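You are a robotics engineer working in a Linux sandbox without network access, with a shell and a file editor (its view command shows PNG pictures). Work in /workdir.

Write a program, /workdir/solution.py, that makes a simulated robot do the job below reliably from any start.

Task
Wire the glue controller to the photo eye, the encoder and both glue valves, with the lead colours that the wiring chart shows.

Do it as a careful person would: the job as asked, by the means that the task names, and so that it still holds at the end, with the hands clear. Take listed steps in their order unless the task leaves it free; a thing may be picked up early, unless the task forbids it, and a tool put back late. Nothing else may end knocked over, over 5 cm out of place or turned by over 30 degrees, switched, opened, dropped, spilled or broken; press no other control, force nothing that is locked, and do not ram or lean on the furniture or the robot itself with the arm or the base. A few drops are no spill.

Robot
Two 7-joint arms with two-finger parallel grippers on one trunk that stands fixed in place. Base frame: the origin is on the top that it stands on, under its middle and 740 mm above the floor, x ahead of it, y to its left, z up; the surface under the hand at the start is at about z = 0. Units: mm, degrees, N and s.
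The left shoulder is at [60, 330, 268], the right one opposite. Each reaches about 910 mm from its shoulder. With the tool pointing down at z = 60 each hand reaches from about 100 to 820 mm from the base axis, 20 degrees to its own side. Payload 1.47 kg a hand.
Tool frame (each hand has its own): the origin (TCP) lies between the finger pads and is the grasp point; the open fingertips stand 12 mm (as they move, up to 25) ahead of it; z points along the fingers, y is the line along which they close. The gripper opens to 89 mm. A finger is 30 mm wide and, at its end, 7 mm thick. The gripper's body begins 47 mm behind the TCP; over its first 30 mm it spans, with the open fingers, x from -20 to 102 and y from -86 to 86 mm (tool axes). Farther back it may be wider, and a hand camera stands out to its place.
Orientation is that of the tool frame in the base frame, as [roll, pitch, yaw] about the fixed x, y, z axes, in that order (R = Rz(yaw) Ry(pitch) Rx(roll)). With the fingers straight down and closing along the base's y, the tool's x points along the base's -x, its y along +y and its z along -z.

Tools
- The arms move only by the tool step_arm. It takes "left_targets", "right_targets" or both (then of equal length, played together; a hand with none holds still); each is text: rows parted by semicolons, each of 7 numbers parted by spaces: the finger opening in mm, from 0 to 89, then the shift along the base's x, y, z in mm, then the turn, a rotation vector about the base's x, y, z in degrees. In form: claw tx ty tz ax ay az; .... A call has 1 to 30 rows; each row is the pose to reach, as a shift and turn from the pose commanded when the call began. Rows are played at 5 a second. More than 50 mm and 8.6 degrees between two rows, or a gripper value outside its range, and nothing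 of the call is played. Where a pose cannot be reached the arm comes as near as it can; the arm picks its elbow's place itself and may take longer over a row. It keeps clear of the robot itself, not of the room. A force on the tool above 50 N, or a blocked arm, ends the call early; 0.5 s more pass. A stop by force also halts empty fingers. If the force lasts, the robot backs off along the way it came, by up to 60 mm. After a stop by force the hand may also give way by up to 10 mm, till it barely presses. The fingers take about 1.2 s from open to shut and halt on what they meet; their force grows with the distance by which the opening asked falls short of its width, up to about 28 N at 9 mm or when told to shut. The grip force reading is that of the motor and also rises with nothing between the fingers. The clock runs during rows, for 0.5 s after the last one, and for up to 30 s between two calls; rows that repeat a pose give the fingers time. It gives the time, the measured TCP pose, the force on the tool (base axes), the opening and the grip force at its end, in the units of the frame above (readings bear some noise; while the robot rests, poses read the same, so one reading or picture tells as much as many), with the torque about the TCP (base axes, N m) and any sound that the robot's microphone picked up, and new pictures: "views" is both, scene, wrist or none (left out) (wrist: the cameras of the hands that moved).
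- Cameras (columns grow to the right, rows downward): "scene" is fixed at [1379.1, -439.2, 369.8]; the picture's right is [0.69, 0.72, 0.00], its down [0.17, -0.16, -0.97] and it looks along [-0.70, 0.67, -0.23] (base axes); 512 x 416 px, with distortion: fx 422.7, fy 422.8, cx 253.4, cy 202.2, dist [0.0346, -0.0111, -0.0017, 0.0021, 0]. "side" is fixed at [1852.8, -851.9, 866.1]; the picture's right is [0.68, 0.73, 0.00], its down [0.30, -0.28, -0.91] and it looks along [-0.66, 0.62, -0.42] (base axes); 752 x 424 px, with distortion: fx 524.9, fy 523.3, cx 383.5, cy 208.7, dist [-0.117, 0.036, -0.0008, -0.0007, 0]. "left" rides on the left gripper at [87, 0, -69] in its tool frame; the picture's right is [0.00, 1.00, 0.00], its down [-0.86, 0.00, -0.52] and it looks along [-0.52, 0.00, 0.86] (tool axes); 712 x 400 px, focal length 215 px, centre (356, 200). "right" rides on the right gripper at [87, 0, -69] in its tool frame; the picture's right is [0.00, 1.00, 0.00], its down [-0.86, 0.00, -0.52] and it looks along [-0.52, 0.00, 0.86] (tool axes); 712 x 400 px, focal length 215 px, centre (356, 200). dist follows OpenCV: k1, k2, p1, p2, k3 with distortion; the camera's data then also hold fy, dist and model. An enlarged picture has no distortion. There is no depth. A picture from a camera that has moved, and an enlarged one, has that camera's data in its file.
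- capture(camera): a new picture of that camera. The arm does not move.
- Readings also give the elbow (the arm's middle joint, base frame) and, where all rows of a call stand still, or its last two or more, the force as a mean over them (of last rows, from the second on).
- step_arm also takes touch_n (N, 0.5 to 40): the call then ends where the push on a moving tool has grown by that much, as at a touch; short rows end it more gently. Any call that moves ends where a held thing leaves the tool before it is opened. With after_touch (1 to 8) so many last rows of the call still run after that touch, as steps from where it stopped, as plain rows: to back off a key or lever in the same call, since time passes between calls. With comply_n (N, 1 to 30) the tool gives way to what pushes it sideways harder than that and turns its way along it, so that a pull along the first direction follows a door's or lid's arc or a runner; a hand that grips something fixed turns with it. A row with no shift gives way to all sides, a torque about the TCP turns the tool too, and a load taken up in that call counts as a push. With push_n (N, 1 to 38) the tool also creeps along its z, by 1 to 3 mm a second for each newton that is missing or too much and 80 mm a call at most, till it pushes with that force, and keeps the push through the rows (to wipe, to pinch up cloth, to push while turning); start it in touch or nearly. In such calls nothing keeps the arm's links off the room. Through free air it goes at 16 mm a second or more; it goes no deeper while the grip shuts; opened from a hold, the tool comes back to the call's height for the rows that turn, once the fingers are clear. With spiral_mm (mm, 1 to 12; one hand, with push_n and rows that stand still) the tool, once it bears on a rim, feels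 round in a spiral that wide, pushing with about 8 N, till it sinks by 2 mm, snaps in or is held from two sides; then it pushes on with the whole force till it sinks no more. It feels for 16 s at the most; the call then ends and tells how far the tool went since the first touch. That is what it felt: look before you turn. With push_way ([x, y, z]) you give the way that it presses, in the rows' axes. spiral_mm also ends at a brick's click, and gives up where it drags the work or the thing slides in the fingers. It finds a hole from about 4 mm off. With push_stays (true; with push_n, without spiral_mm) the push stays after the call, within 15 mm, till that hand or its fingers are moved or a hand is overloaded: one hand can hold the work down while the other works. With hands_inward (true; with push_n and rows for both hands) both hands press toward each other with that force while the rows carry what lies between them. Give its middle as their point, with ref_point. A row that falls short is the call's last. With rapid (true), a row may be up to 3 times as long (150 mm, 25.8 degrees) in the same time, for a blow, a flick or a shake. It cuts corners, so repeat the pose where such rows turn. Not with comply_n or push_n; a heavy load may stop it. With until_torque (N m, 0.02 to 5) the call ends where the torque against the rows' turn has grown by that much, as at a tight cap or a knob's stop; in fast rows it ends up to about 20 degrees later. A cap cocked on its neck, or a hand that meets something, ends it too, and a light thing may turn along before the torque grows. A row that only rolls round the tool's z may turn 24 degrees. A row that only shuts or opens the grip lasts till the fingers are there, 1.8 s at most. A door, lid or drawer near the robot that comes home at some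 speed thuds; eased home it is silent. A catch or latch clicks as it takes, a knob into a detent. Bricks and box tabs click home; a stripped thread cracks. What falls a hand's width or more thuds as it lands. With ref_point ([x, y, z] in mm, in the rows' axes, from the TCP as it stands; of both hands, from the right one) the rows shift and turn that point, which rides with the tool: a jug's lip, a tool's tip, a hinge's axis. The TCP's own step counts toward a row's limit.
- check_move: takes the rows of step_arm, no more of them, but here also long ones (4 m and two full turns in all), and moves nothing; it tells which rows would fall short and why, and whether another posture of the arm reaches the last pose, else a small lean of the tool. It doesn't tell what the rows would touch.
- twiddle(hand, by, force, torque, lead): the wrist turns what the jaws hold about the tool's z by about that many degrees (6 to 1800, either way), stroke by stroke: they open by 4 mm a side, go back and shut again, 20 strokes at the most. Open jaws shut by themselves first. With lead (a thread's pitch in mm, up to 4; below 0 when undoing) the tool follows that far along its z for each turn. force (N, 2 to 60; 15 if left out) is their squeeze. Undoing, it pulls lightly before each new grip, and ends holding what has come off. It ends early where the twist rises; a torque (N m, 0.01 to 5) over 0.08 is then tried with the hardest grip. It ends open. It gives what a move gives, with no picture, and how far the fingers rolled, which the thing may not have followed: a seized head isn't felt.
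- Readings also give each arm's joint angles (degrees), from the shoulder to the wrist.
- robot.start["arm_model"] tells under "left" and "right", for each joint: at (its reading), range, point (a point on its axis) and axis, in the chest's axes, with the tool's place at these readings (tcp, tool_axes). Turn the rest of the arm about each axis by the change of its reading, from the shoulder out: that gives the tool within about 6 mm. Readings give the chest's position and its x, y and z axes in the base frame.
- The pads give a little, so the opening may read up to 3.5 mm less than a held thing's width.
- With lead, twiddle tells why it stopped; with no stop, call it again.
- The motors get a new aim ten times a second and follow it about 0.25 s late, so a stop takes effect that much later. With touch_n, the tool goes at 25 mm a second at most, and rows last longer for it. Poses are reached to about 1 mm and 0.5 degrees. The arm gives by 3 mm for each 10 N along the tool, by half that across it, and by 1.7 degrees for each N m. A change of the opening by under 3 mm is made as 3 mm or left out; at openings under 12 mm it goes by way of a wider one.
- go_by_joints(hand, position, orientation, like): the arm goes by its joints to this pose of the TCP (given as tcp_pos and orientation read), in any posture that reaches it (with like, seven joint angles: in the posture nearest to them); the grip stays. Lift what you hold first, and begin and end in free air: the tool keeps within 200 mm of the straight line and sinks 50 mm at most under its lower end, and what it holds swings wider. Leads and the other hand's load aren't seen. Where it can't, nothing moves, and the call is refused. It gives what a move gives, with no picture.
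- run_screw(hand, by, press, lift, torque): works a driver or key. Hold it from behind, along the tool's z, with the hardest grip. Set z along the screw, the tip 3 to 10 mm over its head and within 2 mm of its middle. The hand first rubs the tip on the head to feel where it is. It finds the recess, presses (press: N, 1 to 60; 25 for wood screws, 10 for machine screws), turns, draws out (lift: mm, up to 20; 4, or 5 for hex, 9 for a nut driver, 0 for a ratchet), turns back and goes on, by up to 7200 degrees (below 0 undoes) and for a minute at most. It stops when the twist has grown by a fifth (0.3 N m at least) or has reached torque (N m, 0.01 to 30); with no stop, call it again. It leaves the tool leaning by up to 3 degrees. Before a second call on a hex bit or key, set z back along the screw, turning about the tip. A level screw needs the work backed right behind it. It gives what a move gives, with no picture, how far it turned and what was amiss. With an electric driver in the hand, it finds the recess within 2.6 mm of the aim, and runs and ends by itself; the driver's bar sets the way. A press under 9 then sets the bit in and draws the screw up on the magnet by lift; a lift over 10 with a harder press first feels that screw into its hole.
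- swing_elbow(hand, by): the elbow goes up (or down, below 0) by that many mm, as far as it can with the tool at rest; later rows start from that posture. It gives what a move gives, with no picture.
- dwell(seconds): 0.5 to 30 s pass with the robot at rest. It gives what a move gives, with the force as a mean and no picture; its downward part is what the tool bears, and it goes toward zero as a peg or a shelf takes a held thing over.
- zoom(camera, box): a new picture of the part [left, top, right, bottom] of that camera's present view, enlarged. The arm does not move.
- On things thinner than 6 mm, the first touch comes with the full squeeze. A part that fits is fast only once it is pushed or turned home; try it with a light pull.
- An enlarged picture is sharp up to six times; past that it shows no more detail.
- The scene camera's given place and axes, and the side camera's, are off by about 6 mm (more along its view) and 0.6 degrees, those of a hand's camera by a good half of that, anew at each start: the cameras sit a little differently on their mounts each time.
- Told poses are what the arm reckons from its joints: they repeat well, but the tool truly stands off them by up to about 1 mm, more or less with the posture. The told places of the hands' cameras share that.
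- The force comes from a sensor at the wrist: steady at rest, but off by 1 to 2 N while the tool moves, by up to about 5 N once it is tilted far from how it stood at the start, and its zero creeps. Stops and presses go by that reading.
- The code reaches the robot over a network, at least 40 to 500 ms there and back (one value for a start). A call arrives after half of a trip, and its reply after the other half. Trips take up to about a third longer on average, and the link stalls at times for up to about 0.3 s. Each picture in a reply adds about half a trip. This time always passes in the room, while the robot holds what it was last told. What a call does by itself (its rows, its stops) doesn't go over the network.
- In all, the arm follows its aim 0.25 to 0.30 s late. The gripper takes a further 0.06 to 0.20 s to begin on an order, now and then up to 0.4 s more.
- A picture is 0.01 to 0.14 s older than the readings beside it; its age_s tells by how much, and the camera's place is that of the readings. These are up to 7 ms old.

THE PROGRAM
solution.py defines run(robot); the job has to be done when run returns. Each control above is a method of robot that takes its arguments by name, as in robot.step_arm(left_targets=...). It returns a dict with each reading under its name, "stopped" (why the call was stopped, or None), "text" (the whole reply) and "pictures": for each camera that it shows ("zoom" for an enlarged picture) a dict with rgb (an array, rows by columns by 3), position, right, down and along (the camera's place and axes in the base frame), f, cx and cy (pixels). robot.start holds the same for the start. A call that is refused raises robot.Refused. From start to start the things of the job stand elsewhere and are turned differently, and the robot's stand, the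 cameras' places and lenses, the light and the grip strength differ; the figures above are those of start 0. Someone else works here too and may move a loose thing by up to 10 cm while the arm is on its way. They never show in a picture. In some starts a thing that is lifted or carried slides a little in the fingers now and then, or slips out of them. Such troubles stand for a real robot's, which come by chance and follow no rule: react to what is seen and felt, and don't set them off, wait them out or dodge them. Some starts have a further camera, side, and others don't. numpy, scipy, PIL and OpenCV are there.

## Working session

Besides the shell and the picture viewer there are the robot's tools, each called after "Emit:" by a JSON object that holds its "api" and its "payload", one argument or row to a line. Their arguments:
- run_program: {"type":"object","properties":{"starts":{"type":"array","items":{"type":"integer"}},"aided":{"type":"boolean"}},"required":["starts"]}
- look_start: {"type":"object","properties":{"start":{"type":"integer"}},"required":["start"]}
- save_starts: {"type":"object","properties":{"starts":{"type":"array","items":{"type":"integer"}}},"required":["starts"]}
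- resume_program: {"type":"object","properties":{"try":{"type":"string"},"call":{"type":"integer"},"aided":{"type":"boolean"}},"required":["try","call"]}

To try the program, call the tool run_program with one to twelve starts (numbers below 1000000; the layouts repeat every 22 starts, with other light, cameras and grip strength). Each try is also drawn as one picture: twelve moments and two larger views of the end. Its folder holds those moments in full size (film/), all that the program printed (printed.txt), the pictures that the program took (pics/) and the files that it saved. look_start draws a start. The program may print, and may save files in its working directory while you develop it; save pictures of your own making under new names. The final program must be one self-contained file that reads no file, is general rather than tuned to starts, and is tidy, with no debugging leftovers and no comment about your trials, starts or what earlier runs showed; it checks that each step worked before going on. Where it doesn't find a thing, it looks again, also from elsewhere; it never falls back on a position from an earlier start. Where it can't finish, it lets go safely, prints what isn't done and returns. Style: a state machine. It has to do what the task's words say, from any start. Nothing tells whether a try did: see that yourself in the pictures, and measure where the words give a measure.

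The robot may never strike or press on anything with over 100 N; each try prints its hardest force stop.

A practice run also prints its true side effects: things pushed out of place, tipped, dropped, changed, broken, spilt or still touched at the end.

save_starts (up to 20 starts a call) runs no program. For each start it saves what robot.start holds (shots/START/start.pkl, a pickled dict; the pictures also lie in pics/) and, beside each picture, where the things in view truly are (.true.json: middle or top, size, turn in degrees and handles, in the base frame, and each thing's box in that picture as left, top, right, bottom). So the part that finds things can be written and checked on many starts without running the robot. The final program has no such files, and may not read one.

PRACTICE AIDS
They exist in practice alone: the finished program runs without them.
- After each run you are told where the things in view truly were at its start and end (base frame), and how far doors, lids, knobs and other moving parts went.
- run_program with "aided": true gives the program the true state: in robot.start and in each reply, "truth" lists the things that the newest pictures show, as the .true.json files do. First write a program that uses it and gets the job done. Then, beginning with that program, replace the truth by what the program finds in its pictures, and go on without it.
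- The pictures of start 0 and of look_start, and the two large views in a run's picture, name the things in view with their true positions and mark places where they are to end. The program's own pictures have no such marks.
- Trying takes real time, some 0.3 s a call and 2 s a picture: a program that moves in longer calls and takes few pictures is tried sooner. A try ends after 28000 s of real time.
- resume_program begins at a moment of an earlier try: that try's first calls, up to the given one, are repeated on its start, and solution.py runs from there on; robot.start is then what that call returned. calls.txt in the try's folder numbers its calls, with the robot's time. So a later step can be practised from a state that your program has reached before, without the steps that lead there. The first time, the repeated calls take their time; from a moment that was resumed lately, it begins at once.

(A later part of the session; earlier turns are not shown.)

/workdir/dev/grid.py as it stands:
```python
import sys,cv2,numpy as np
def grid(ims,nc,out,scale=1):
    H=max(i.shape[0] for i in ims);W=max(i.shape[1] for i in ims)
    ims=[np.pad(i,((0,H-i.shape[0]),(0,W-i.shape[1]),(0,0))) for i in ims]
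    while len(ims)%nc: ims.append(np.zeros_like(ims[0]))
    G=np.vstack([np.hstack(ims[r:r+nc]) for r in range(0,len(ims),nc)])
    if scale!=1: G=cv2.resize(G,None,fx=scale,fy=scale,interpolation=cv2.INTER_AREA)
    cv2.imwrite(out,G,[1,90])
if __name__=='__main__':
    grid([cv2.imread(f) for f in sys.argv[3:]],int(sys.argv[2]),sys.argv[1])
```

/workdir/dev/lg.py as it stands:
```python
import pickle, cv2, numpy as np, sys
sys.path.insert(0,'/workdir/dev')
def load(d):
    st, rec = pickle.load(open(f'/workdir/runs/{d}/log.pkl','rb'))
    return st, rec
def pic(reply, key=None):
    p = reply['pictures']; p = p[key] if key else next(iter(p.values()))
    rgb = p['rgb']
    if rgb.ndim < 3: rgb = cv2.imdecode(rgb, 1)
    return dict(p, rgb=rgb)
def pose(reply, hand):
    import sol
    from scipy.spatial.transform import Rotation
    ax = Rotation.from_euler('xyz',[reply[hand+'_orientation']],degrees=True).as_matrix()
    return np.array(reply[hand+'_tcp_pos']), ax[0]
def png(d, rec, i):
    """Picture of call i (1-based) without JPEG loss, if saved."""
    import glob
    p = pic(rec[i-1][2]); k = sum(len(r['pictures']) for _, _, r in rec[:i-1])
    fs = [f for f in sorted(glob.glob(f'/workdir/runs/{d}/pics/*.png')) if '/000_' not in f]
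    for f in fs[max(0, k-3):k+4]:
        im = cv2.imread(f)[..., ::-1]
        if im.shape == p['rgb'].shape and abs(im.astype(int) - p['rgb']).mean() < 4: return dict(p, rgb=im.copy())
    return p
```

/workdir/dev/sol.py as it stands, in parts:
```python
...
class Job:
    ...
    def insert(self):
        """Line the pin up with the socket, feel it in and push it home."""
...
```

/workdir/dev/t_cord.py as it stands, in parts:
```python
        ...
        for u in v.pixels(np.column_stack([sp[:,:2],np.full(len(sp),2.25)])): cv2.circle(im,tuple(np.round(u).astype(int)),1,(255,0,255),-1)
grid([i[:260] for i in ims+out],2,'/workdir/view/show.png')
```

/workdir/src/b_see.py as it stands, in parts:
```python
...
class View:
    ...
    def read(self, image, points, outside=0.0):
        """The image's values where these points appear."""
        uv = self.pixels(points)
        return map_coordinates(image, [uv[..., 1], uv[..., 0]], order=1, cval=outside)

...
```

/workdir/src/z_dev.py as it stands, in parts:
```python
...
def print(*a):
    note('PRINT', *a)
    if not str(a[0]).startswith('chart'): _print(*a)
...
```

```bash
cd /workdir; cat > dev/calls.py <<'E'
from lg import *
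st,rec=load(sys.argv[1]); h=sys.argv[2]
for i in range(int(sys.argv[3])-1,int(sys.argv[4])):
    n,kw,r=rec[i]
    if n=='step_arm':
        t=kw.get(h+'_targets','').split('; ')
        print(i+1,len(t),t[-1],{k:v for k,v in kw.items() if 'targets' not in k and k!='push_way'} or '',r['t'],r[h+'_tcp_pos'],r[h+'_orientation'],r[h+'_ft_force'],r[h+'_grip_width'],(r['stopped'] or '')[30:70],[l for l in r['text'].split('\n') if 'heard' in l] or '')
E
python3 dev/calls.py 015_start13 left 112 118; f(){ grep -v "chart\|bench\|mount\|GLUE 1': " runs/015_start$1/notes.txt | cut -c1-${2:-150}; }; f 12 | grep -v "closed\|felt\|stand-off\|inspect\|STOPP" | sed -n '19,75p' | cut -c1-110
```

```text
112 9 0.00 0.00 0.00 0.00 0.00 0.00 0.00 {'push_n': 34, 'comply_n': 1} 205.9 [582.6, 494.8, 66.6] [-179.2, -5.5, -0.1] [28.6, -0.6, -2.8] 13.5  ['heard: snap']
113 2 0.00 4.29 -0.09 -0.56 0.00 0.00 0.00  207.4 [582.7, 494.9, 66.2] [-179.3, -4.8, 0.0] [17.3, -2.6, 2.4] 13.5  
114 2 0.00 2.60 -0.39 0.48 0.00 0.00 0.00  208.6 [582.8, 495.0, 65.8] [-179.4, -4.6, 0.0] [12.8, -1.8, 4.1] 13.5  
115 1 26.00 0.00 0.00 0.00 0.00 0.00 0.00  210.4 [582.9, 495.0, 65.8] [-179.4, -4.5, 0.0] [0.1, -0.1, 0.2] 25.5  
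116 3 26.00 20.00 0.00 75.00 -0.00 0.00 0.00  211.9 [582.9, 493.8, 78.3] [179.1, -2.3, -0.2] [3.0, -0.3, 0.4] 25.5 the force on the tool passed its limit a 
117 3 26.00 -2.40 0.95 59.94 -0.00 0.00 0.00  213.5 [576.8, 494.6, 138.1] [179.4, -1.7, 0.1] [-0.2, 0.0, 0.4] 25.5  
118 1 26.00 3.70 0.15 0.14 -0.30 -0.60 -0.31  214.5 [580.5, 495.0, 138.1] [179.0, -2.2, -0.4] [0.0, -0.4, 0.1] 25.5  
[106] pick left red [736.6 326.2   7. ] -71 VALVE A True (4, 0, False, 14.0) 2.9
[119]   push False 7.6 [-0.3  0.   0.2] [-0.3 -0.2  5.3  0.2  0.6  0.1]
[120]   push False -9.3 [35.1  1.1 -9.2] [-1.6  0.1  6.9  0.   3.6  0.2]
[123]   proud 6.0000000000000995
[126]   done VALVE A 186.0
[132]   press 5.9 True [29.8 -0.2 -1.3] [-22.7  -0.1   2.6   0.1   7.1   0.3]
[142] loose 2 r(791,343,-70|1.8) b(829,35,83|1.8) b(773,56,80|1.8)
[144] pick left red [789.1 345.2   7. ] -68 GLUE 1 True (7, 0, False, 14.0) 0.6
[157]   push True -1.1 [27.9 -1.2 -3.5] [-1.4  0.5  1.4  0.3  4.  -0.8]
[162]   done GLUE 1 234.5
[165] loose 2 b(829,35,83|1.8) b(773,56,78|1.8)
[168] pick left blue [770.7  58.9   7. ] 80 GLUE 2 True (4, -12, False, 14.0) 1.6
[183]   push True -0.8 [27.9  0.  -2.3] [-1.6 -0.3  2.2  0.2  4.2  0.2]
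[188]   done GLUE 2 271.9
[191] loose 2 b(832,39,90|1.8)
[193] pick left blue [831.5  42.2   7. ] 90 VALVE B False (-8, -24, False, 6.4) 8.5
[205]   laid [712.  15. 109. -90.  -0.  -8.]
[208] loose 2 b(798,24,71|1.5)
[210] pick right blue [797.   29.3   7. ] 71 VALVE B False (33, -8, False, 14.0) 6.1
[220]   laid [ 688.  -51.  100. -121.   17.   28.]
[223] loose 2 b(777,34,79|1.6)
[225] pick right blue [775.6  38.2   7. ] 77 VALVE B False (33, -4, False, 14.0) 5.5
[234]   laid [697. -58. 102. -91.   0.  33.]
[237] loose 2 b(772,34,81|1.6)
[239] pick right blue [770.2  39.    7. ] 80 VALVE B False (33, -8, False, 14.0) 6.1
[249]   laid [696. -58. 101. -91.   0.  33.]
[252] loose 2 b(775,33,78|1.7)
[254] pick right blue [774.   37.7   7. ] 76 VALVE B False (33, -4, False, 14.0) 5.5
[266]   laid [697. -58. 100. -90.  -0.  33.]
[269] loose 2 b(774,38,80|1.6)
[271] pick right blue [774.1  39.5   7. ] 77 VALVE B False (33, -4, False, 14.0) 5.5
[281]   laid [697. -59. 100. -90.  -0.  33.]
[284] loose 2 b(772,31,80|1.6)
[286] pick right blue [770.7  38.5   7. ] 78 VALVE B False (42, 0, True, 14.0) 6.5
[288] pick right blue [772.9  36.5   7. ] 78 VALVE B False (33, -4, False, 14.0) 5.5
[290] pick right blue [771.4  37.1   7. ] 77 VALVE B False (33, -8, False, 14.0) 6.1
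[300]   laid [696. -57.  99. -90.  -0.  33.]
[303] loose 2 b(773,32,79|1.7)
[305] pick right blue [771.9  37.2   7. ] 77 VALVE B False (33, -4, False, 14.0) 5.5
[315]   laid [697. -59. 100. -90.  -0.  33.]
[318] loose 2 b(773,32,79|1.7)
[320] pick right blue [772.5  37.    7. ] 78 VALVE B False (33, -4, False, 14.0) 5.5
[330]   laid [697. -59.  99. -90.   0.  33.]
[333] loose 2 b(771,35,80|1.6)
[335] pick right blue [770.6  37.1   7. ] 79 VALVE B False (33, -8, False, 14.0) 6.1
[347]   laid [697. -58. 100. -90.   0.  33.]
[350] loose 2 b(772,30,80|1.6)
[352] pick right blue [771.   36.5   7. ] 79 VALVE B False (42, -8, True, 14.0) 7.6
[354] pick right blue [773.1  35.5   7. ] 78 VALVE B False (33, -4, False, 14.0) 5.5
[356] pick right blue [771.6  37.    7. ] 77 VALVE B False (42, 0, True, 14.0) 6.5
[366]   laid [696. -72.  89.  90.   0.  42.]
[369] loose 2 b(772,35,80|1.6)
[371] pick right blue [771.6  37.7   7. ] 78 VALVE B False (33, -4, False, 14.0) 5.5
[383]   laid [696. -59.  98. -90.  -0.  33.]
[386] loose 2 b(770,30,79|1.6)
[388] pick right blue [769.6  36.8   7. ] 79 VALVE B False (42, 0, True, 14.0) 6.5
[390] pick right blue [771.3  35.6   7. ] 78 VALVE B False (33, -4, False, 14.0) 5.5
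```

```bash
cd /workdir; python3 - <<'E'
import sys; sys.path.insert(0,'/workdir/dev')
from lg import *
from grid import grid
import re
ims=[]
def add(d,i):
    st,rec=L[d]
    while not rec[i-1][2]['pictures']: i-=1
    im=pic(rec[i-1][2])['rgb'][...,::-1].copy(); cv2.putText(im,f'{d[4:]} {i}',(5,25),0,0.9,(255,0,255),2); ims.append(im)
L={d:load(d) for d in ('015_start12','015_start13')}
for i in (191,208,252,254): add('015_start12',i)
n=open('/workdir/runs/015_start13/notes.txt').read()
print([l for l in n.split('\n') if 'inspect' in l or 'press' in l])
k=int(re.search(r'\[(\d+)\] inspect \S+( \S+)? 12.4',n)[1])
for i in (108,k): add('015_start13',i)
grid(ims,2,'/workdir/view/show.png',0.95)
print(L['015_start13'][1][115][2]['text'][:900])
E
```

```text
['[270] inspect GLUE 2 12.400000000000077', '[274]   press 6.0 True [32.3 -0.7  0.8] [-19.3  -0.3   9.5   0.7   7.7  -1. ]', '[281] inspect GLUE 2 3.2000000000001094', '[283] inspect ENCODER 2.0000000000001137', '[285] inspect VALVE A 2.4000000000001123', '[287] inspect GLUE 1 3.600000000000108', '[289] inspect PHOTO EYE 2.4000000000001123', '[291] inspect TRIGGER 3.600000000000108', '[293] inspect SPEED 3.2000000000001094', '[295] inspect VALVE B 2.800000000000111']
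t: 211.9
left_tcp_pos: [582.9, 493.8, 78.3]
left_orientation: [179.1, -2.3, -0.2]
left_ft_force: [3.0, -0.3, 0.4]
left_moment: [0.01, 0.33, -0.01]
left_grip_width: 25.5
left_gripper_force: 0.0
left_joint angles: [-15.0, 24.5, -3.1, 111.2, 4.1, 42.5, -21.0]
left_elbow: [222.9, 376.0, 513.1]
right_tcp_pos: [480.4, -518.3, 259.6]
right_orientation: [-179.8, -0.1, 0.3]
right_ft_force: [-0.3, 0.1, 0.1]
right_moment: [-0.02, -0.03, 0.02]
right_grip_width: 19.5
right_gripper_force: 0.1
right_joint angles: [-8.5, -2.9, -15.4, 114.9, -0.6, 67.9, -24.0]
right_elbow: [92.8, -349.0, 562.9]
left joints allow a turn about the tool's z of: [190.0, -230.0]
chest position: [-0.1, -0.1, 268.1]
chest axes: [[1.0, 0.0, 0.0], [0.0, 1.0, 0.0], [0.0, 0.0, 1.0]]
stops so far: 1, the hardest at 62 N
stopped in row 3 (left hand): the force on the tool passed its limit at 62 N (the readings are from after the stop
```

View /workdir/view/show.png

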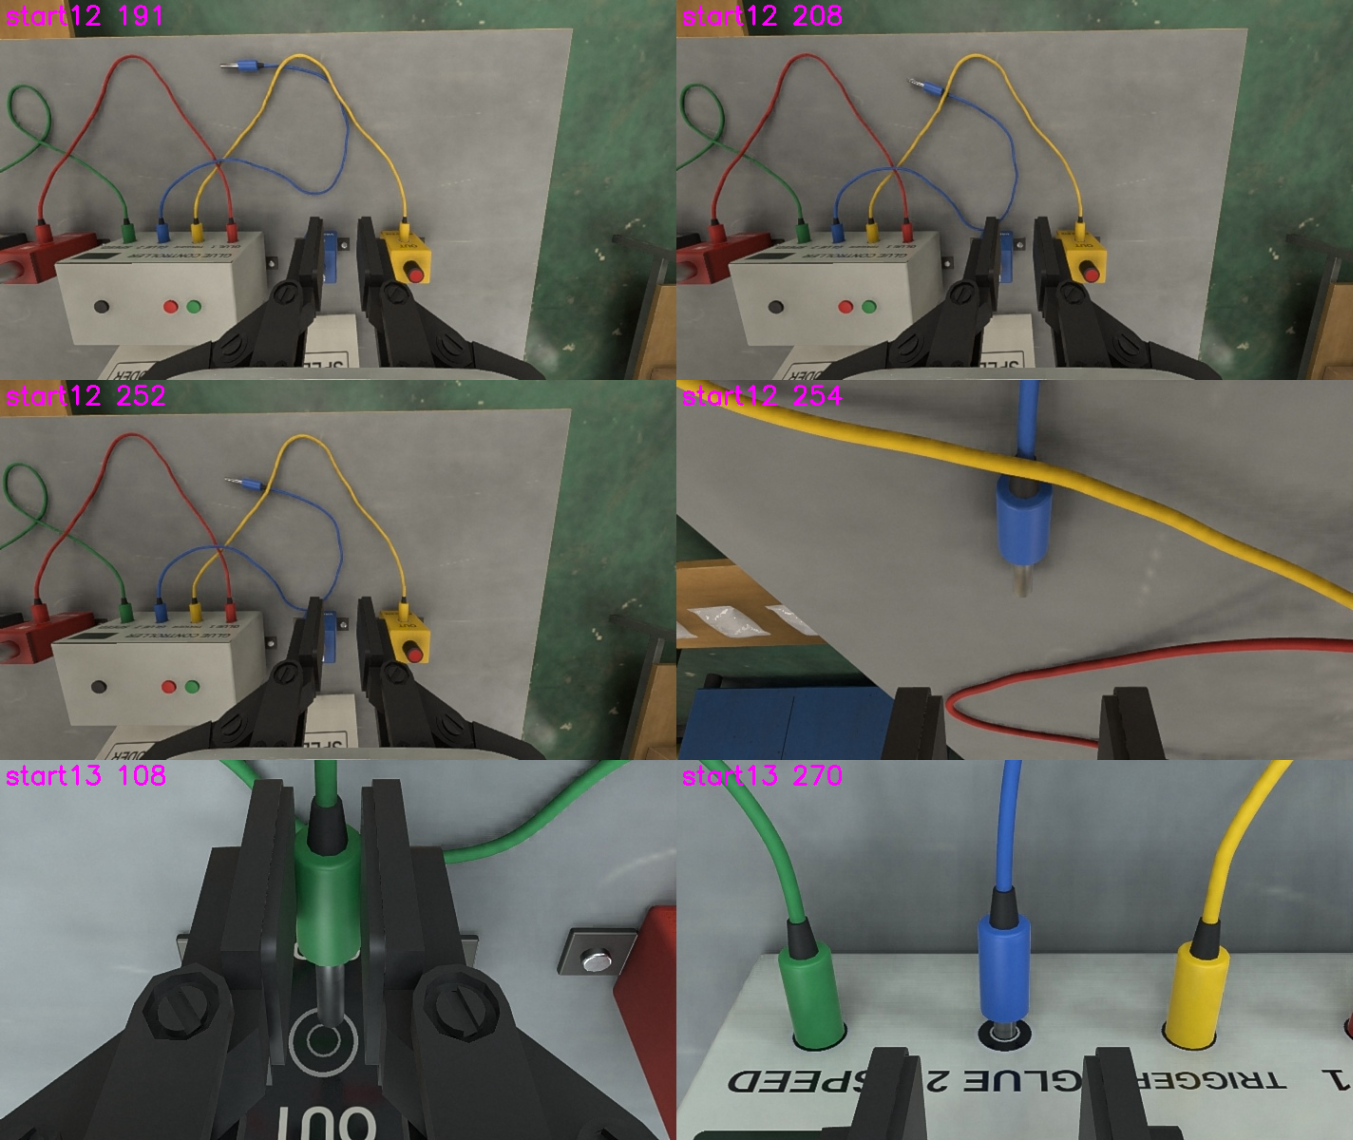

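```bash
cd /workdir && wc -l src/*.py && cat src/a_head.py && cat src/c_plan.py
```

```text
  106 src/a_head.py
  294 src/b_see.py
  253 src/c_plan.py
  130 src/d_move.py
  516 src/e_job.py
   37 src/z_dev.py
 1336 total
"""Wire a glue controller to its photo eye, encoder and two glue valves.

The robot reads the lead colours off the wiring chart, finds the sockets and
the leads with its hand cameras, and pushes the eight plugs home one by one.
A plug that cannot be gripped well enough for that is first moved to a better
place.  Units: mm, degrees, N; base frame unless said otherwise.
"""
from collections import Counter, namedtuple
from functools import partial
from itertools import product

import cv2
import numpy as np
from scipy.ndimage import distance_transform_edt, map_coordinates, maximum_filter
from scipy.sparse.csgraph import dijkstra
from scipy.spatial.transform import Rotation

HANDS = ('left', 'right')
UP = np.array([0.0, 0.0, 1.0])

# The chart's rows from the top, which is also the order of the controller's sockets.
ROWS = (('GLUE 1', 'VALVE A'), ('TRIGGER', 'PHOTO EYE'), ('GLUE 2', 'VALVE B'), ('SPEED', 'ENCODER'))
WORK_ORDER = ('PHOTO EYE', 'ENCODER', 'VALVE A', 'VALVE B')
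HOUSINGS = {'red': 'VALVE A', 'yellow': 'PHOTO EYE', 'blue': 'VALVE B', 'black': 'ENCODER'}
# Each colour's hue, the half width of its range, and its strength against the grey of the bench.
HUES = {'red': (2, 19, 0.87), 'yellow': (46, 19, 1.27), 'green': (135, 35, 0.48), 'blue': (221, 30, 0.8)}

SOCKET_Z = 45.0          # height of the sockets; they all face along +x
SOCKET_PITCH = 54.0
BARREL_R, BARREL_HALF = 7.0, 14.0   # a plug is placed by its barrel's middle and its pin's heading
PIN_R, PIN_LENGTH = 3.2, 30.0
BOOT_END = 24.0
CORD_R, CORD_LENGTH = 2.25, 600.0
FINGER_TIP, FINGER_HALF, FINGER_THICK = 25.0, 15.5, 7.0

Plug = namedtuple('Plug', 'colour at heading score')
Chart = namedtuple('Chart', 'top across downward colours')


# ---------------------------------------------------------------- geometry

def unit(v):
    return v / np.linalg.norm(v, axis=-1, keepdims=True)


def level(heading):
    """Level unit vectors with these headings."""
    a = np.radians(heading)
    return np.stack([np.cos(a), np.sin(a), np.zeros_like(a)], -1)


def bearing(v):
    return np.degrees(np.arctan2(v[..., 1], v[..., 0]))


def wrap(angle):
    return (angle + 180) % 360 - 180


def lattice(*axes):
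    """All combinations of the values on the axes, one to a row."""
    return np.stack(np.meshgrid(*axes, indexing='ij'), -1).reshape(-1, len(axes)).astype(float)


def span(half, step):
    return np.arange(-half, half + step / 2, step)


def climb(score, start, stages):
    """Maximise score(candidates) on ever finer lattices; a stage lists (half width, step) by parameter."""
    best = np.asarray(start, float)
    for stage in stages:
        tries = best + lattice(*(span(*axis) for axis in stage))
        scores = score(tries)
        best = tries[scores.argmax()]
    return best, float(scores.max())


def tool_axes(poses):
    """Axes of poses (x, y, z, heading of the tool's x, lean of the fingers toward +x and toward +y)."""
    poses = np.atleast_2d(poses)
    x = level(poses[:, 3])
    upright = np.stack([x, np.cross(-UP, x), np.broadcast_to(-UP, x.shape)], -1)
    lean = np.column_stack([poses[:, 5], -poses[:, 4], np.zeros(len(poses))])
    return Rotation.from_rotvec(lean, degrees=True).as_matrix() @ upright


def as_poses(points, axes):
    """The inverse of tool_axes."""
    z = axes[:, :, 2]
    lean = unit(z[:, :2] + 1e-12) * np.degrees(np.arccos(np.clip(-z[:, 2:], -1, 1)))
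    back = Rotation.from_rotvec(np.column_stack([-lean[:, 1], lean[:, 0], np.zeros(len(z))]), degrees=True)
    return np.column_stack([points, bearing(back.apply(axes[:, :, 0])), lean])


def moved(pose, shift):
    out = np.array(pose, float)
    out[..., :3] += shift
    return out


def backed(poses, distance):
    """The poses drawn back along the fingers."""
    return moved(poses, -distance * tool_axes(poses)[:, :, 2].reshape(np.shape(poses)[:-1] + (3,)))


# ---------------------------------------------------------------- reach and clearance

def shoulder_of(start, hand):
    """The middle of a shoulder joint: it lies on the first joint's axis, which stands upright."""
    points = np.array(start['arm_model'][hand]['point'])
    return np.array(start['chest position']) + np.array([*points[0, :2], points[1, 2]]) @ start['chest axes']


def arm_shape(shoulder, tcp, fingers):
    """The arm with its elbow up: the reach it has left, and balls (middles, radii) that cover its links."""
    upper, fore = 297.7, 351.2
    flange = tcp - 247 * fingers
    forearm = unit((flange - shoulder) * [1, 1, 0]) - 0.3 * UP
    for _ in range(5):
        wrist = flange - 76 * unit(forearm - (forearm * fingers).sum(1, keepdims=True) * fingers)
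        line = wrist - shoulder
        length = np.linalg.norm(line, axis=1, keepdims=True)
        outward, rise = unit(line * [1, 1, 0]), np.arcsin(line[:, 2:] / length)
        d = np.clip(length, 100, upper + fore)
        first = rise + np.arccos(np.clip((upper ** 2 + d ** 2 - fore ** 2) / (2 * upper * d), -1, 1))
        second = rise - np.arccos(np.clip((fore ** 2 + d ** 2 - upper ** 2) / (2 * fore * d), -1, 1))
        to_elbow, tube, forearm = (outward * np.cos(a) + UP * np.sin(a)
                                   for a in (first, first + 0.178, second - 0.2225))
    elbow, aside = shoulder + upper * to_elbow, 55 * np.cross(outward, UP)
    balls = ([(shoulder + k * tube, 50) for k in (100, 135, 170, 205)]
             + [((shoulder + 205 * tube + elbow) / 2, 48), (elbow + aside, 48), (elbow, 48), (elbow - aside, 48)]
             + [(wrist - k * forearm, 44) for k in (280, 210, 140, 70)] + [(wrist, 55), (flange, 48)])
    wrist_bend = np.degrees(np.arccos(np.clip((forearm * fingers).sum(1), -1, 1)))
    spare = np.minimum(upper + fore - 6 - length[:, 0], wrist_bend - 12)
    return spare, np.stack([b[0] for b in balls], 1), np.array([b[1] for b in balls])


def hand_outline(opening):
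    """Points on fingers, knuckles, body and camera, in the tool's frame."""
    w = opening / 2
    half = np.vstack([lattice([-FINGER_HALF, 0, FINGER_HALF], [w + FINGER_THICK], [FINGER_TIP, 4, -17]),
                      lattice([-8, 8], [w + 14], [15]),
                      *(lattice([-12, 12], [w + y], [z]) for y, z in ((16, -18), (33, -31), (50, -45), (45, -62))),
                      *(lattice(x, [0, 25, 51], [z]) for x, z in (([-20, 24], -46), ([-25, 27], -75), ([-37, 35], -140))),
                      [[-56, 15, -81], [97, 13, -68], [77, 13, -80], [107, 13, -86]]])
    return np.vstack([half, half * [1, -1, 1]])


def box_distance(points, boxes):
    """Distance from each point to the nearest box, below zero inside."""
    nearest = np.full(points.shape[:-1], np.inf)
    for low, high in boxes:
        out = np.maximum(low - points, points - high)
        nearest = np.minimum(nearest, np.linalg.norm(np.maximum(out, 0), axis=-1) + np.minimum(out.max(-1), 0))
    return nearest


class Cell:
    """What is known of the workplace."""

    def __init__(self, start):
        self.shoulder = {hand: shoulder_of(start, hand) for hand in HANDS}
        self.chart = None
        self.bench = None
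        self.sockets = {}
        self.filled = set()

    @property
    def face(self):
        return np.median([place[0] for place in self.sockets.values()])

    def boxes(self):
        """Boxes round the devices and the plugs in them."""
        boxes = []
        for name, (x, y, _) in self.sockets.items():
            if name in HOUSINGS.values():
                boxes += [((x - 58, y - 28, -50), (x, y + 28, 97)), ((x - 40, y - 12, 0), (x - 14, y + 12, 125))]
            elif name == ROWS[0][0]:
                boxes.append(((x - 125, y - 30, -50), (x - 1, y + 3 * SOCKET_PITCH + 30, 112)))
                boxes.append(((x - 90, y - 10, 0), (x - 35, y + 3 * SOCKET_PITCH + 10, 122)))
            if name in self.filled:
                boxes.append(((x, y - 7, SOCKET_Z - 7), (x + 40, y + 7, SOCKET_Z + 7)))
        return np.array(boxes).reshape(-1, 2, 3)

    def chart_distance(self, points):
        if self.chart is None:
            return points[..., 2] - 275 + np.maximum(0, abs(points[..., 0] - 290) - 150) * 9
        top, across, downward, _ = self.chart
        d = points - top
        on = np.clip(d @ across, -210, 210)[..., None] * across + np.clip(d @ downward, 0, 297)[..., None] * downward
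        return np.linalg.norm(d - on, axis=-1)

    def margin(self, hand, poses, outline=None):
        """By how much each pose is within reach and clear of chart, devices and bench."""
        poses = np.atleast_2d(poses)
        axes, shoulder = tool_axes(poses), self.shoulder[hand]
        spare, balls, radii = arm_shape(shoulder, poses[:, :3], axes[:, :, 2])
        twist = abs(wrap(poses[:, 3] - bearing(balls[:, -1] - shoulder)))
        margin = np.min([spare, 155 - twist, (self.chart_distance(balls) - radii).min(1) - 12], axis=0)
        worth = margin > -30
        if outline is not None and worth.any():
            boxes = self.boxes()
            points = poses[worth, None, :3] + outline @ axes[worth].transpose(0, 2, 1)
            margin[worth] = np.min([margin[worth], box_distance(points, boxes).min(1) - 3,
                                    (box_distance(balls[worth, -4:], boxes) - radii[-4:]).min(1) - 10,
                                    self.chart_distance(points).min(1) - 25,
                                    points[:, outline[:, 2] < -30, 2].min(1) - 22], axis=0)
        return margin

    def within_reach(self, hand, pose):
        """The pose, or the nearest one to look from that is drawn up and in toward the shoulder."""
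        inward = unit((self.shoulder[hand] - pose[:3]) * [1, 1, 0])
        poses = np.array([moved(pose, way * inward + up * UP) for way, up in lattice(range(0, 200, 15), (0, 40, 90))])
        return poses[np.argmax(self.margin(hand, poses, hand_outline(2 * BARREL_R + PLAY)) >= 0)]

    def hides(self, eye, point):
        """Whether a device or a plug in it stands between the eye and the point."""
        return box_distance(np.linspace(point, eye, 60), self.boxes()).min() < 4


# ---------------------------------------------------------------- ways to grip a plug

# along, rise: the TCP's place along the plug's axis and over it; bite: how far the fingertips pass the axis.
Grip = namedtuple('Grip', 'pitch roll flip width along rise bite firm cost')
PLAY = 12.0      # the fingers come down this much wider than what they take
HOVER = 80.0


def make_grip(on_pin, flip, pitch, roll, height):
    """A grip with the lowest corner of the closed fingers at this height, or None if it takes too little."""
    width = 2 * (PIN_R if on_pin else BARREL_R)
    p, r = np.radians([abs(pitch), abs(roll)])
    bite = (BARREL_R - height - (width / 2 + FINGER_THICK) * np.sin(r)) / np.cos(r)
    way, slope, edge = 1 if pitch >= 0 else -1, np.tan(p) + 1e-9, 2 * FINGER_HALF * np.cos(p)
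    toe, heel = min(edge, bite / slope), bite * slope
    firm = not on_pin and not flip and 3 < pitch < 13 and abs(roll) < 13 and toe > 22
    if firm:
        corner = BARREL_HALF - 8 - edge
    elif on_pin:
        corner = BARREL_HALF + 3.5 + ((bite + 6) * slope if way > 0 else min(edge, (bite + 6) / slope))
    else:
        corner = -way * (toe - heel) / 2
    ends = np.clip(sorted([corner + way * toe, corner - way * heel]), -BARREL_HALF, BARREL_HALF + PIN_LENGTH)
    if bite < 1.7 or ends[1] - ends[0] < 4:
        return None
    cost = (abs(roll) / 10 + abs(pitch - 4) / 20 + 0.6 * max(0, 4 - bite) + 8 / (ends[1] - ends[0])
            + flip + 1.5 * on_pin)
    return Grip(pitch, roll, flip, width, corner + way * (edge / 2 - FINGER_TIP * np.sin(p)),
                FINGER_TIP * np.cos(p) + FINGER_HALF * np.sin(p) - bite, bite, firm, cost)


def all_grips():
    ways = product((False, True), (False, True), (4, 7, 10, 0, 17, 25, 33, 42, -8, -17, -25, -33, -42),
                   range(-28, 29, 4), (False, True))
    grips = (make_grip(on_pin, flip, pitch, roll, 4.8 if over_cord else 0.6 if abs(roll) < 10 else 0)
             for on_pin, flip, pitch, roll, over_cord in ways)
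    return [grip for grip in grips if grip]


GRIPS = all_grips()
CORD_GRIP = Grip(0, 0, False, 2 * CORD_R, 0, FINGER_TIP - CORD_R - 0.7, CORD_R + 0.7, False, 0)
BOOT_GRIP = Grip(4, 0, False, 2 * PIN_R, -BARREL_HALF - 3 - FINGER_HALF - 2, FINGER_TIP - 6, 6, False, 0)


def grip_poses(grips, at, heading):
    """The tool's poses for grips on plugs; one of either serves for all of the other."""
    pitch, roll, flip, _, along, rise = np.array([g[:6] for g in grips], float).T
    heading, roll, pitch, flip = np.broadcast_arrays(heading, roll, pitch, flip)
    rolled = Rotation.from_euler('ZX', np.column_stack([heading, roll]), degrees=True)
    turn = Rotation.from_euler('YZ', np.column_stack([180 - pitch, 180 * flip]), degrees=True)
    offset = np.broadcast_to(np.column_stack([along, np.zeros(len(along)), rise]), (len(roll), 3))
    return as_poses(at + rolled.apply(offset.copy()), (rolled * turn).as_matrix())


def grip_pose(grip, at, heading):
    return grip_poses([grip], at, np.atleast_1d(heading))[0]


def slipped(grip, slide, tilt):
    """The grip after the plug has slid forward and tilted its pin up."""
    along, rise, _ = Rotation.from_euler('z', -tilt, degrees=True).apply([grip.along - slide, grip.rise, 0])
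    return grip._replace(pitch=grip.pitch - tilt, along=along, rise=rise)


def held_outline(grip):
    """The hand's outline with the plug in its fingers."""
    pose = grip_pose(grip, np.zeros(3), 0)
    plug = lattice([-BOOT_END, 0, BARREL_HALF, BARREL_HALF + PIN_LENGTH], [0], [-BARREL_R])
    return np.vstack([hand_outline(grip.width), (plug - pose[:3]) @ tool_axes(pose)[0]])


def axis_distance(points, plug, behind=BOOT_END):
    """Level distance from a plug's axis."""
    d, ahead = (points - plug.at) * [1, 1, 0], level(plug.heading)
    return np.linalg.norm(d - np.clip(d @ ahead, -behind, BARREL_HALF + PIN_LENGTH)[..., None] * ahead, axis=-1)


def clutter(poses, widths, plug, view, others):
    """For each grip, how much of the fingers' way down and shut is taken by cords and other plugs."""
    marks = lattice(span(FINGER_HALF + 1, 5.5), [-1, 1], np.linspace(0, PLAY / 2 + FINGER_THICK + 1, 6))
    y = marks[:, 1] * (widths[:, None] / 2 + marks[:, 2])
    sole = np.stack([np.broadcast_to(marks[:, 0], y.shape), y, np.full(y.shape, FINGER_TIP)], -1)
    points = poses[:, None, :3] + sole @ tool_axes(poses).transpose(0, 2, 1)
    height, ground = points[..., 2], points * [1, 1, 0] + 3 * UP
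    own = axis_distance(ground, plug, behind=BOOT_END + 20) < BARREL_R + 4
    cord = np.max([view.read(tint, ground) * ~(own & (name == plug.colour)) for name, tint in view.tint.items()], axis=0)
    taken = (cord > 0.3) * np.where(height < 4.7, 1, 0.15 * (height < 16))
    for other in others:
        taken += (axis_distance(ground, other) < BARREL_R + 4) * (height < 16) * 2
    return 3 * np.minimum(taken.sum(1), 1) + 0.15 * taken.sum(1)


def usable(cell, hand, poses, opening):
    """Which grip poses the hand can take, coming down along its fingers."""
    outline = hand_outline(opening)
    good = np.ones(len(poses), bool)
    for distance in (0, HOVER, HOVER / 2):
        if good.any():
            good[good] = cell.margin(hand, backed(poses[good], distance), outline) >= 0
    return good


def serves(cell, hand, socket, pitch):
    """Whether the hand reaches the socket with a plug held at this pitch."""
    pose = grip_pose(make_grip(False, False, pitch, 0, 0.6), seat_of(cell.sockets[socket]), 180.0)
    return cell.margin(hand, [moved(pose, shift) for shift in ((-4, 0, 0), (48, 0, 0), (48, 0, 40))]).min() >= 0


def elbow_room(views, plugs, places):
    """Distance from these places on the bench to the nearest cord, plug or unseen spot."""
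    low = places.reshape(-1, 3).min(0)[:2] - 40
    xs, ys = (np.arange(a, b + 40, 2.0) for a, b in zip(low, places.reshape(-1, 3).max(0)))
    ground = lattice(xs, ys, [3])
    taken = nearest_reading(views, [sum(v.tint.values()) for v in views], ground, 1) > 0.15
    for plug in plugs:
        taken |= axis_distance(ground, plug) < BARREL_R
    room = 2 * distance_transform_edt(~taken.reshape(len(xs), len(ys)))
    return map_coordinates(room, np.moveaxis((places[..., :2] - low) / 2, -1, 0), order=1)


def good_places(cell, views, plugs, sockets):
    """Free places (x, y, heading) from which a plug can go straight into one of the sockets, with their room."""
    low, high = cell.bench
    places = lattice(np.arange(cell.face + 85, high[0] - 60, 15), np.arange(low[1] + 80, high[1] - 80, 20),
                     np.arange(-150, 181, 30))
    at = places * [1, 1, 0] + BARREL_R * UP
    body = at[:, None] + np.array([-35, -20, -5, 10, 25, 40])[:, None] * level(places[:, 2])[:, None]
    room = np.minimum(elbow_room(views, plugs, body) + [8, 0, 0, 0, 8, 12], 32).min(1)
    places, at, room = places[room > 14], at[room > 14], room[room > 14]
    grip = make_grip(False, False, 4, 0, 0.6)
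    good = np.zeros(len(places), bool)
    for hand in HANDS:
        if len(places) and any(serves(cell, hand, socket, grip.pitch) for socket in sockets):
            poses = grip_poses([grip], at, places[:, 2])
            good |= (cell.margin(hand, poses) > 8) & (cell.margin(hand, backed(poses, HOVER)) > 8)
    return places[good], room[good]
```

```bash
cd /workdir && cat src/d_move.py
```

```text
# ---------------------------------------------------------------- moving

class Trouble(Exception):
    """A step did not work out."""


class Rig:
    """The two arms and their cameras."""

    def __init__(self, robot, cell):
        self.robot, self.cell, self.reading = robot, cell, robot.start
        self.aim = {hand: self.pose(hand) for hand in HANDS}   # the poses last commanded
        self.opening = {hand: min(89.0, self.width(hand)) for hand in HANDS}
        self.mount_error = {hand: np.zeros(3) for hand in HANDS}
        self.bench_colour = {}

    def pose(self, hand):
        axes = Rotation.from_euler('xyz', [self.reading[hand + '_orientation']], degrees=True).as_matrix()
        return as_poses([self.reading[hand + '_tcp_pos']], axes)[0]

    def width(self, hand):
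        return self.reading[hand + '_grip_width']

    def force(self, hand):
        return np.array(self.reading[hand + '_ft_force'])

    def picture(self, hand, box=None):
        if box is None:
            return self.robot.capture(camera=hand)['pictures'][hand]
        return self.robot.zoom(camera=hand, box=[float(edge) for edge in box])['pictures']['zoom']

    def look(self, hand, box=None):
        return View(self.picture(hand, box), self.mount_error[hand], self.bench_colour[hand])

    def rows(self, hand, way, pace):
        """Poses at most pace apart from the present aim along the way, turning within the wrist's range."""
        corners = np.array([self.aim[hand], *way])
        arm = bearing(corners[:, :3] - self.cell.shoulder[hand])
        corners[:, 3] = arm + wrap(corners[:, 3] - arm)
        rows = []
        for a, b in zip(corners, corners[1:]):
            turn = abs(b[3] - a[3]) + np.linalg.norm(b[4:] - a[4:])
            rows += list(np.linspace(a, b, 2 + int(max(np.linalg.norm(b[:3] - a[:3]) / pace, turn / 8)))[1:])
        return rows

    def play(self, rows, **options):
        """Play each hand's rows together; returns why they were stopped, or None."""
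        count = max(map(len, rows.values()))
        rows = {hand: np.array(list(own) + [own[-1]] * (count - len(own))) for hand, own in rows.items()}
        for first in range(0, count, 30):
            targets = {}
            for hand, own in rows.items():
                part, aim = own[first:first + 30], self.aim[hand]
                turns = Rotation.from_matrix(tool_axes(part) @ tool_axes(aim)[0].T).as_rotvec(degrees=True)
                targets[hand + '_targets'] = '; '.join(
                    ' '.join(f'{value:.2f}' for value in (self.opening[hand], *shift, *turn))
                    for shift, turn in zip(part[:, :3] - aim[:3], turns))
            self.reading = self.robot.step_arm(**targets, **options)
            stopped = self.reading['stopped']
            for hand, own in rows.items():
                self.aim[hand] = self.pose(hand) if stopped or 'push_n' in options else own[first:first + 30][-1]
            if stopped:
                return stopped
        return None

    def miss(self, hand, pose):
        """How far the hand is from a pose; a degree counts as a millimetre."""
        off = self.pose(hand) - pose
        off[3] = wrap(off[3])
        return np.linalg.norm(off)

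    def go(self, ways, pace=45):
        """Move through free air along each hand's way, and make sure that the hands arrive."""
        for _ in range(3):
            stopped = self.play({hand: self.rows(hand, way, pace) for hand, way in ways.items()})
            if stopped:
                raise Trouble(f'a move was stopped: {stopped}')
            ways = {hand: way[-1:] for hand, way in ways.items() if self.miss(hand, way[-1]) > 2}
            if not ways:
                return
            self.aim.update({hand: self.pose(hand) for hand in ways})
        if max(self.miss(hand, way[-1]) for hand, way in ways.items()) > 5:
            raise Trouble('a pose is out of reach')

    def route(self, hand, goal, outline):
        """A way to the goal that keeps clear of chart and devices: straight, else over points higher or nearer."""
        start, shoulder = self.aim[hand], self.cell.shoulder[hand]

        def aside(pose, shift, inward):
            return moved(pose, shift + inward * unit((shoulder - pose[:3]) * [1, 1, 0]))

        ways = [[goal]]
        for shift, inward in product(((0, 0, 0), (35, 0, 0), (0, 0, 60), (0, 0, 130)), (0, 40, 90)):
            first, last = aside(start, np.array(shift), inward), aside(goal, np.array(shift), inward)
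            ways += [[first, goal], [last, goal], [first, last, goal]]
        worst = []
        for way in ways:
            worst.append(self.cell.margin(hand, self.rows(hand, way, 15), outline).min())
            if worst[-1] > -2:
                return way
        if max(worst) < min(-2, self.cell.margin(hand, start, outline)[0]) - 5:
            raise Trouble('there is no clear way')
        return ways[int(np.argmax(worst))]

    def travel(self, goals):
        """Take empty hands to their goals."""
        self.go({hand: self.route(hand, goal, hand_outline(max(self.opening[hand], self.width(hand))))
                 for hand, goal in goals.items()})

    def feel(self, hand, goal, force, pace=5):
        """Go slowly toward the goal; returns whether a touch ended the move."""
        return self.play({hand: self.rows(hand, [goal], pace)}, touch_n=force) is not None

    def set_fingers(self, hand, opening):
        self.opening[hand] = opening
        self.play({hand: [self.aim[hand]]})

    def push(self, hand, force, rows, **options):
        """Press toward the devices; returns whether a plug was heard to snap in."""
        self.play({hand: [self.aim[hand]] * rows}, push_n=force, push_way=[-1, 0, 0], **options)
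        return 'snap' in self.reading['text']

    def ease(self, hand):
        """Take the load off the hand, so that it stays where it is when it lets go."""
        for _ in range(2):
            if np.linalg.norm(self.force(hand)) > 6:
                self.play({hand: [moved(self.aim[hand], self.force(hand) * [0.15, 0.15, 0.2])] * 2})
        self.aim[hand] = self.pose(hand)
```

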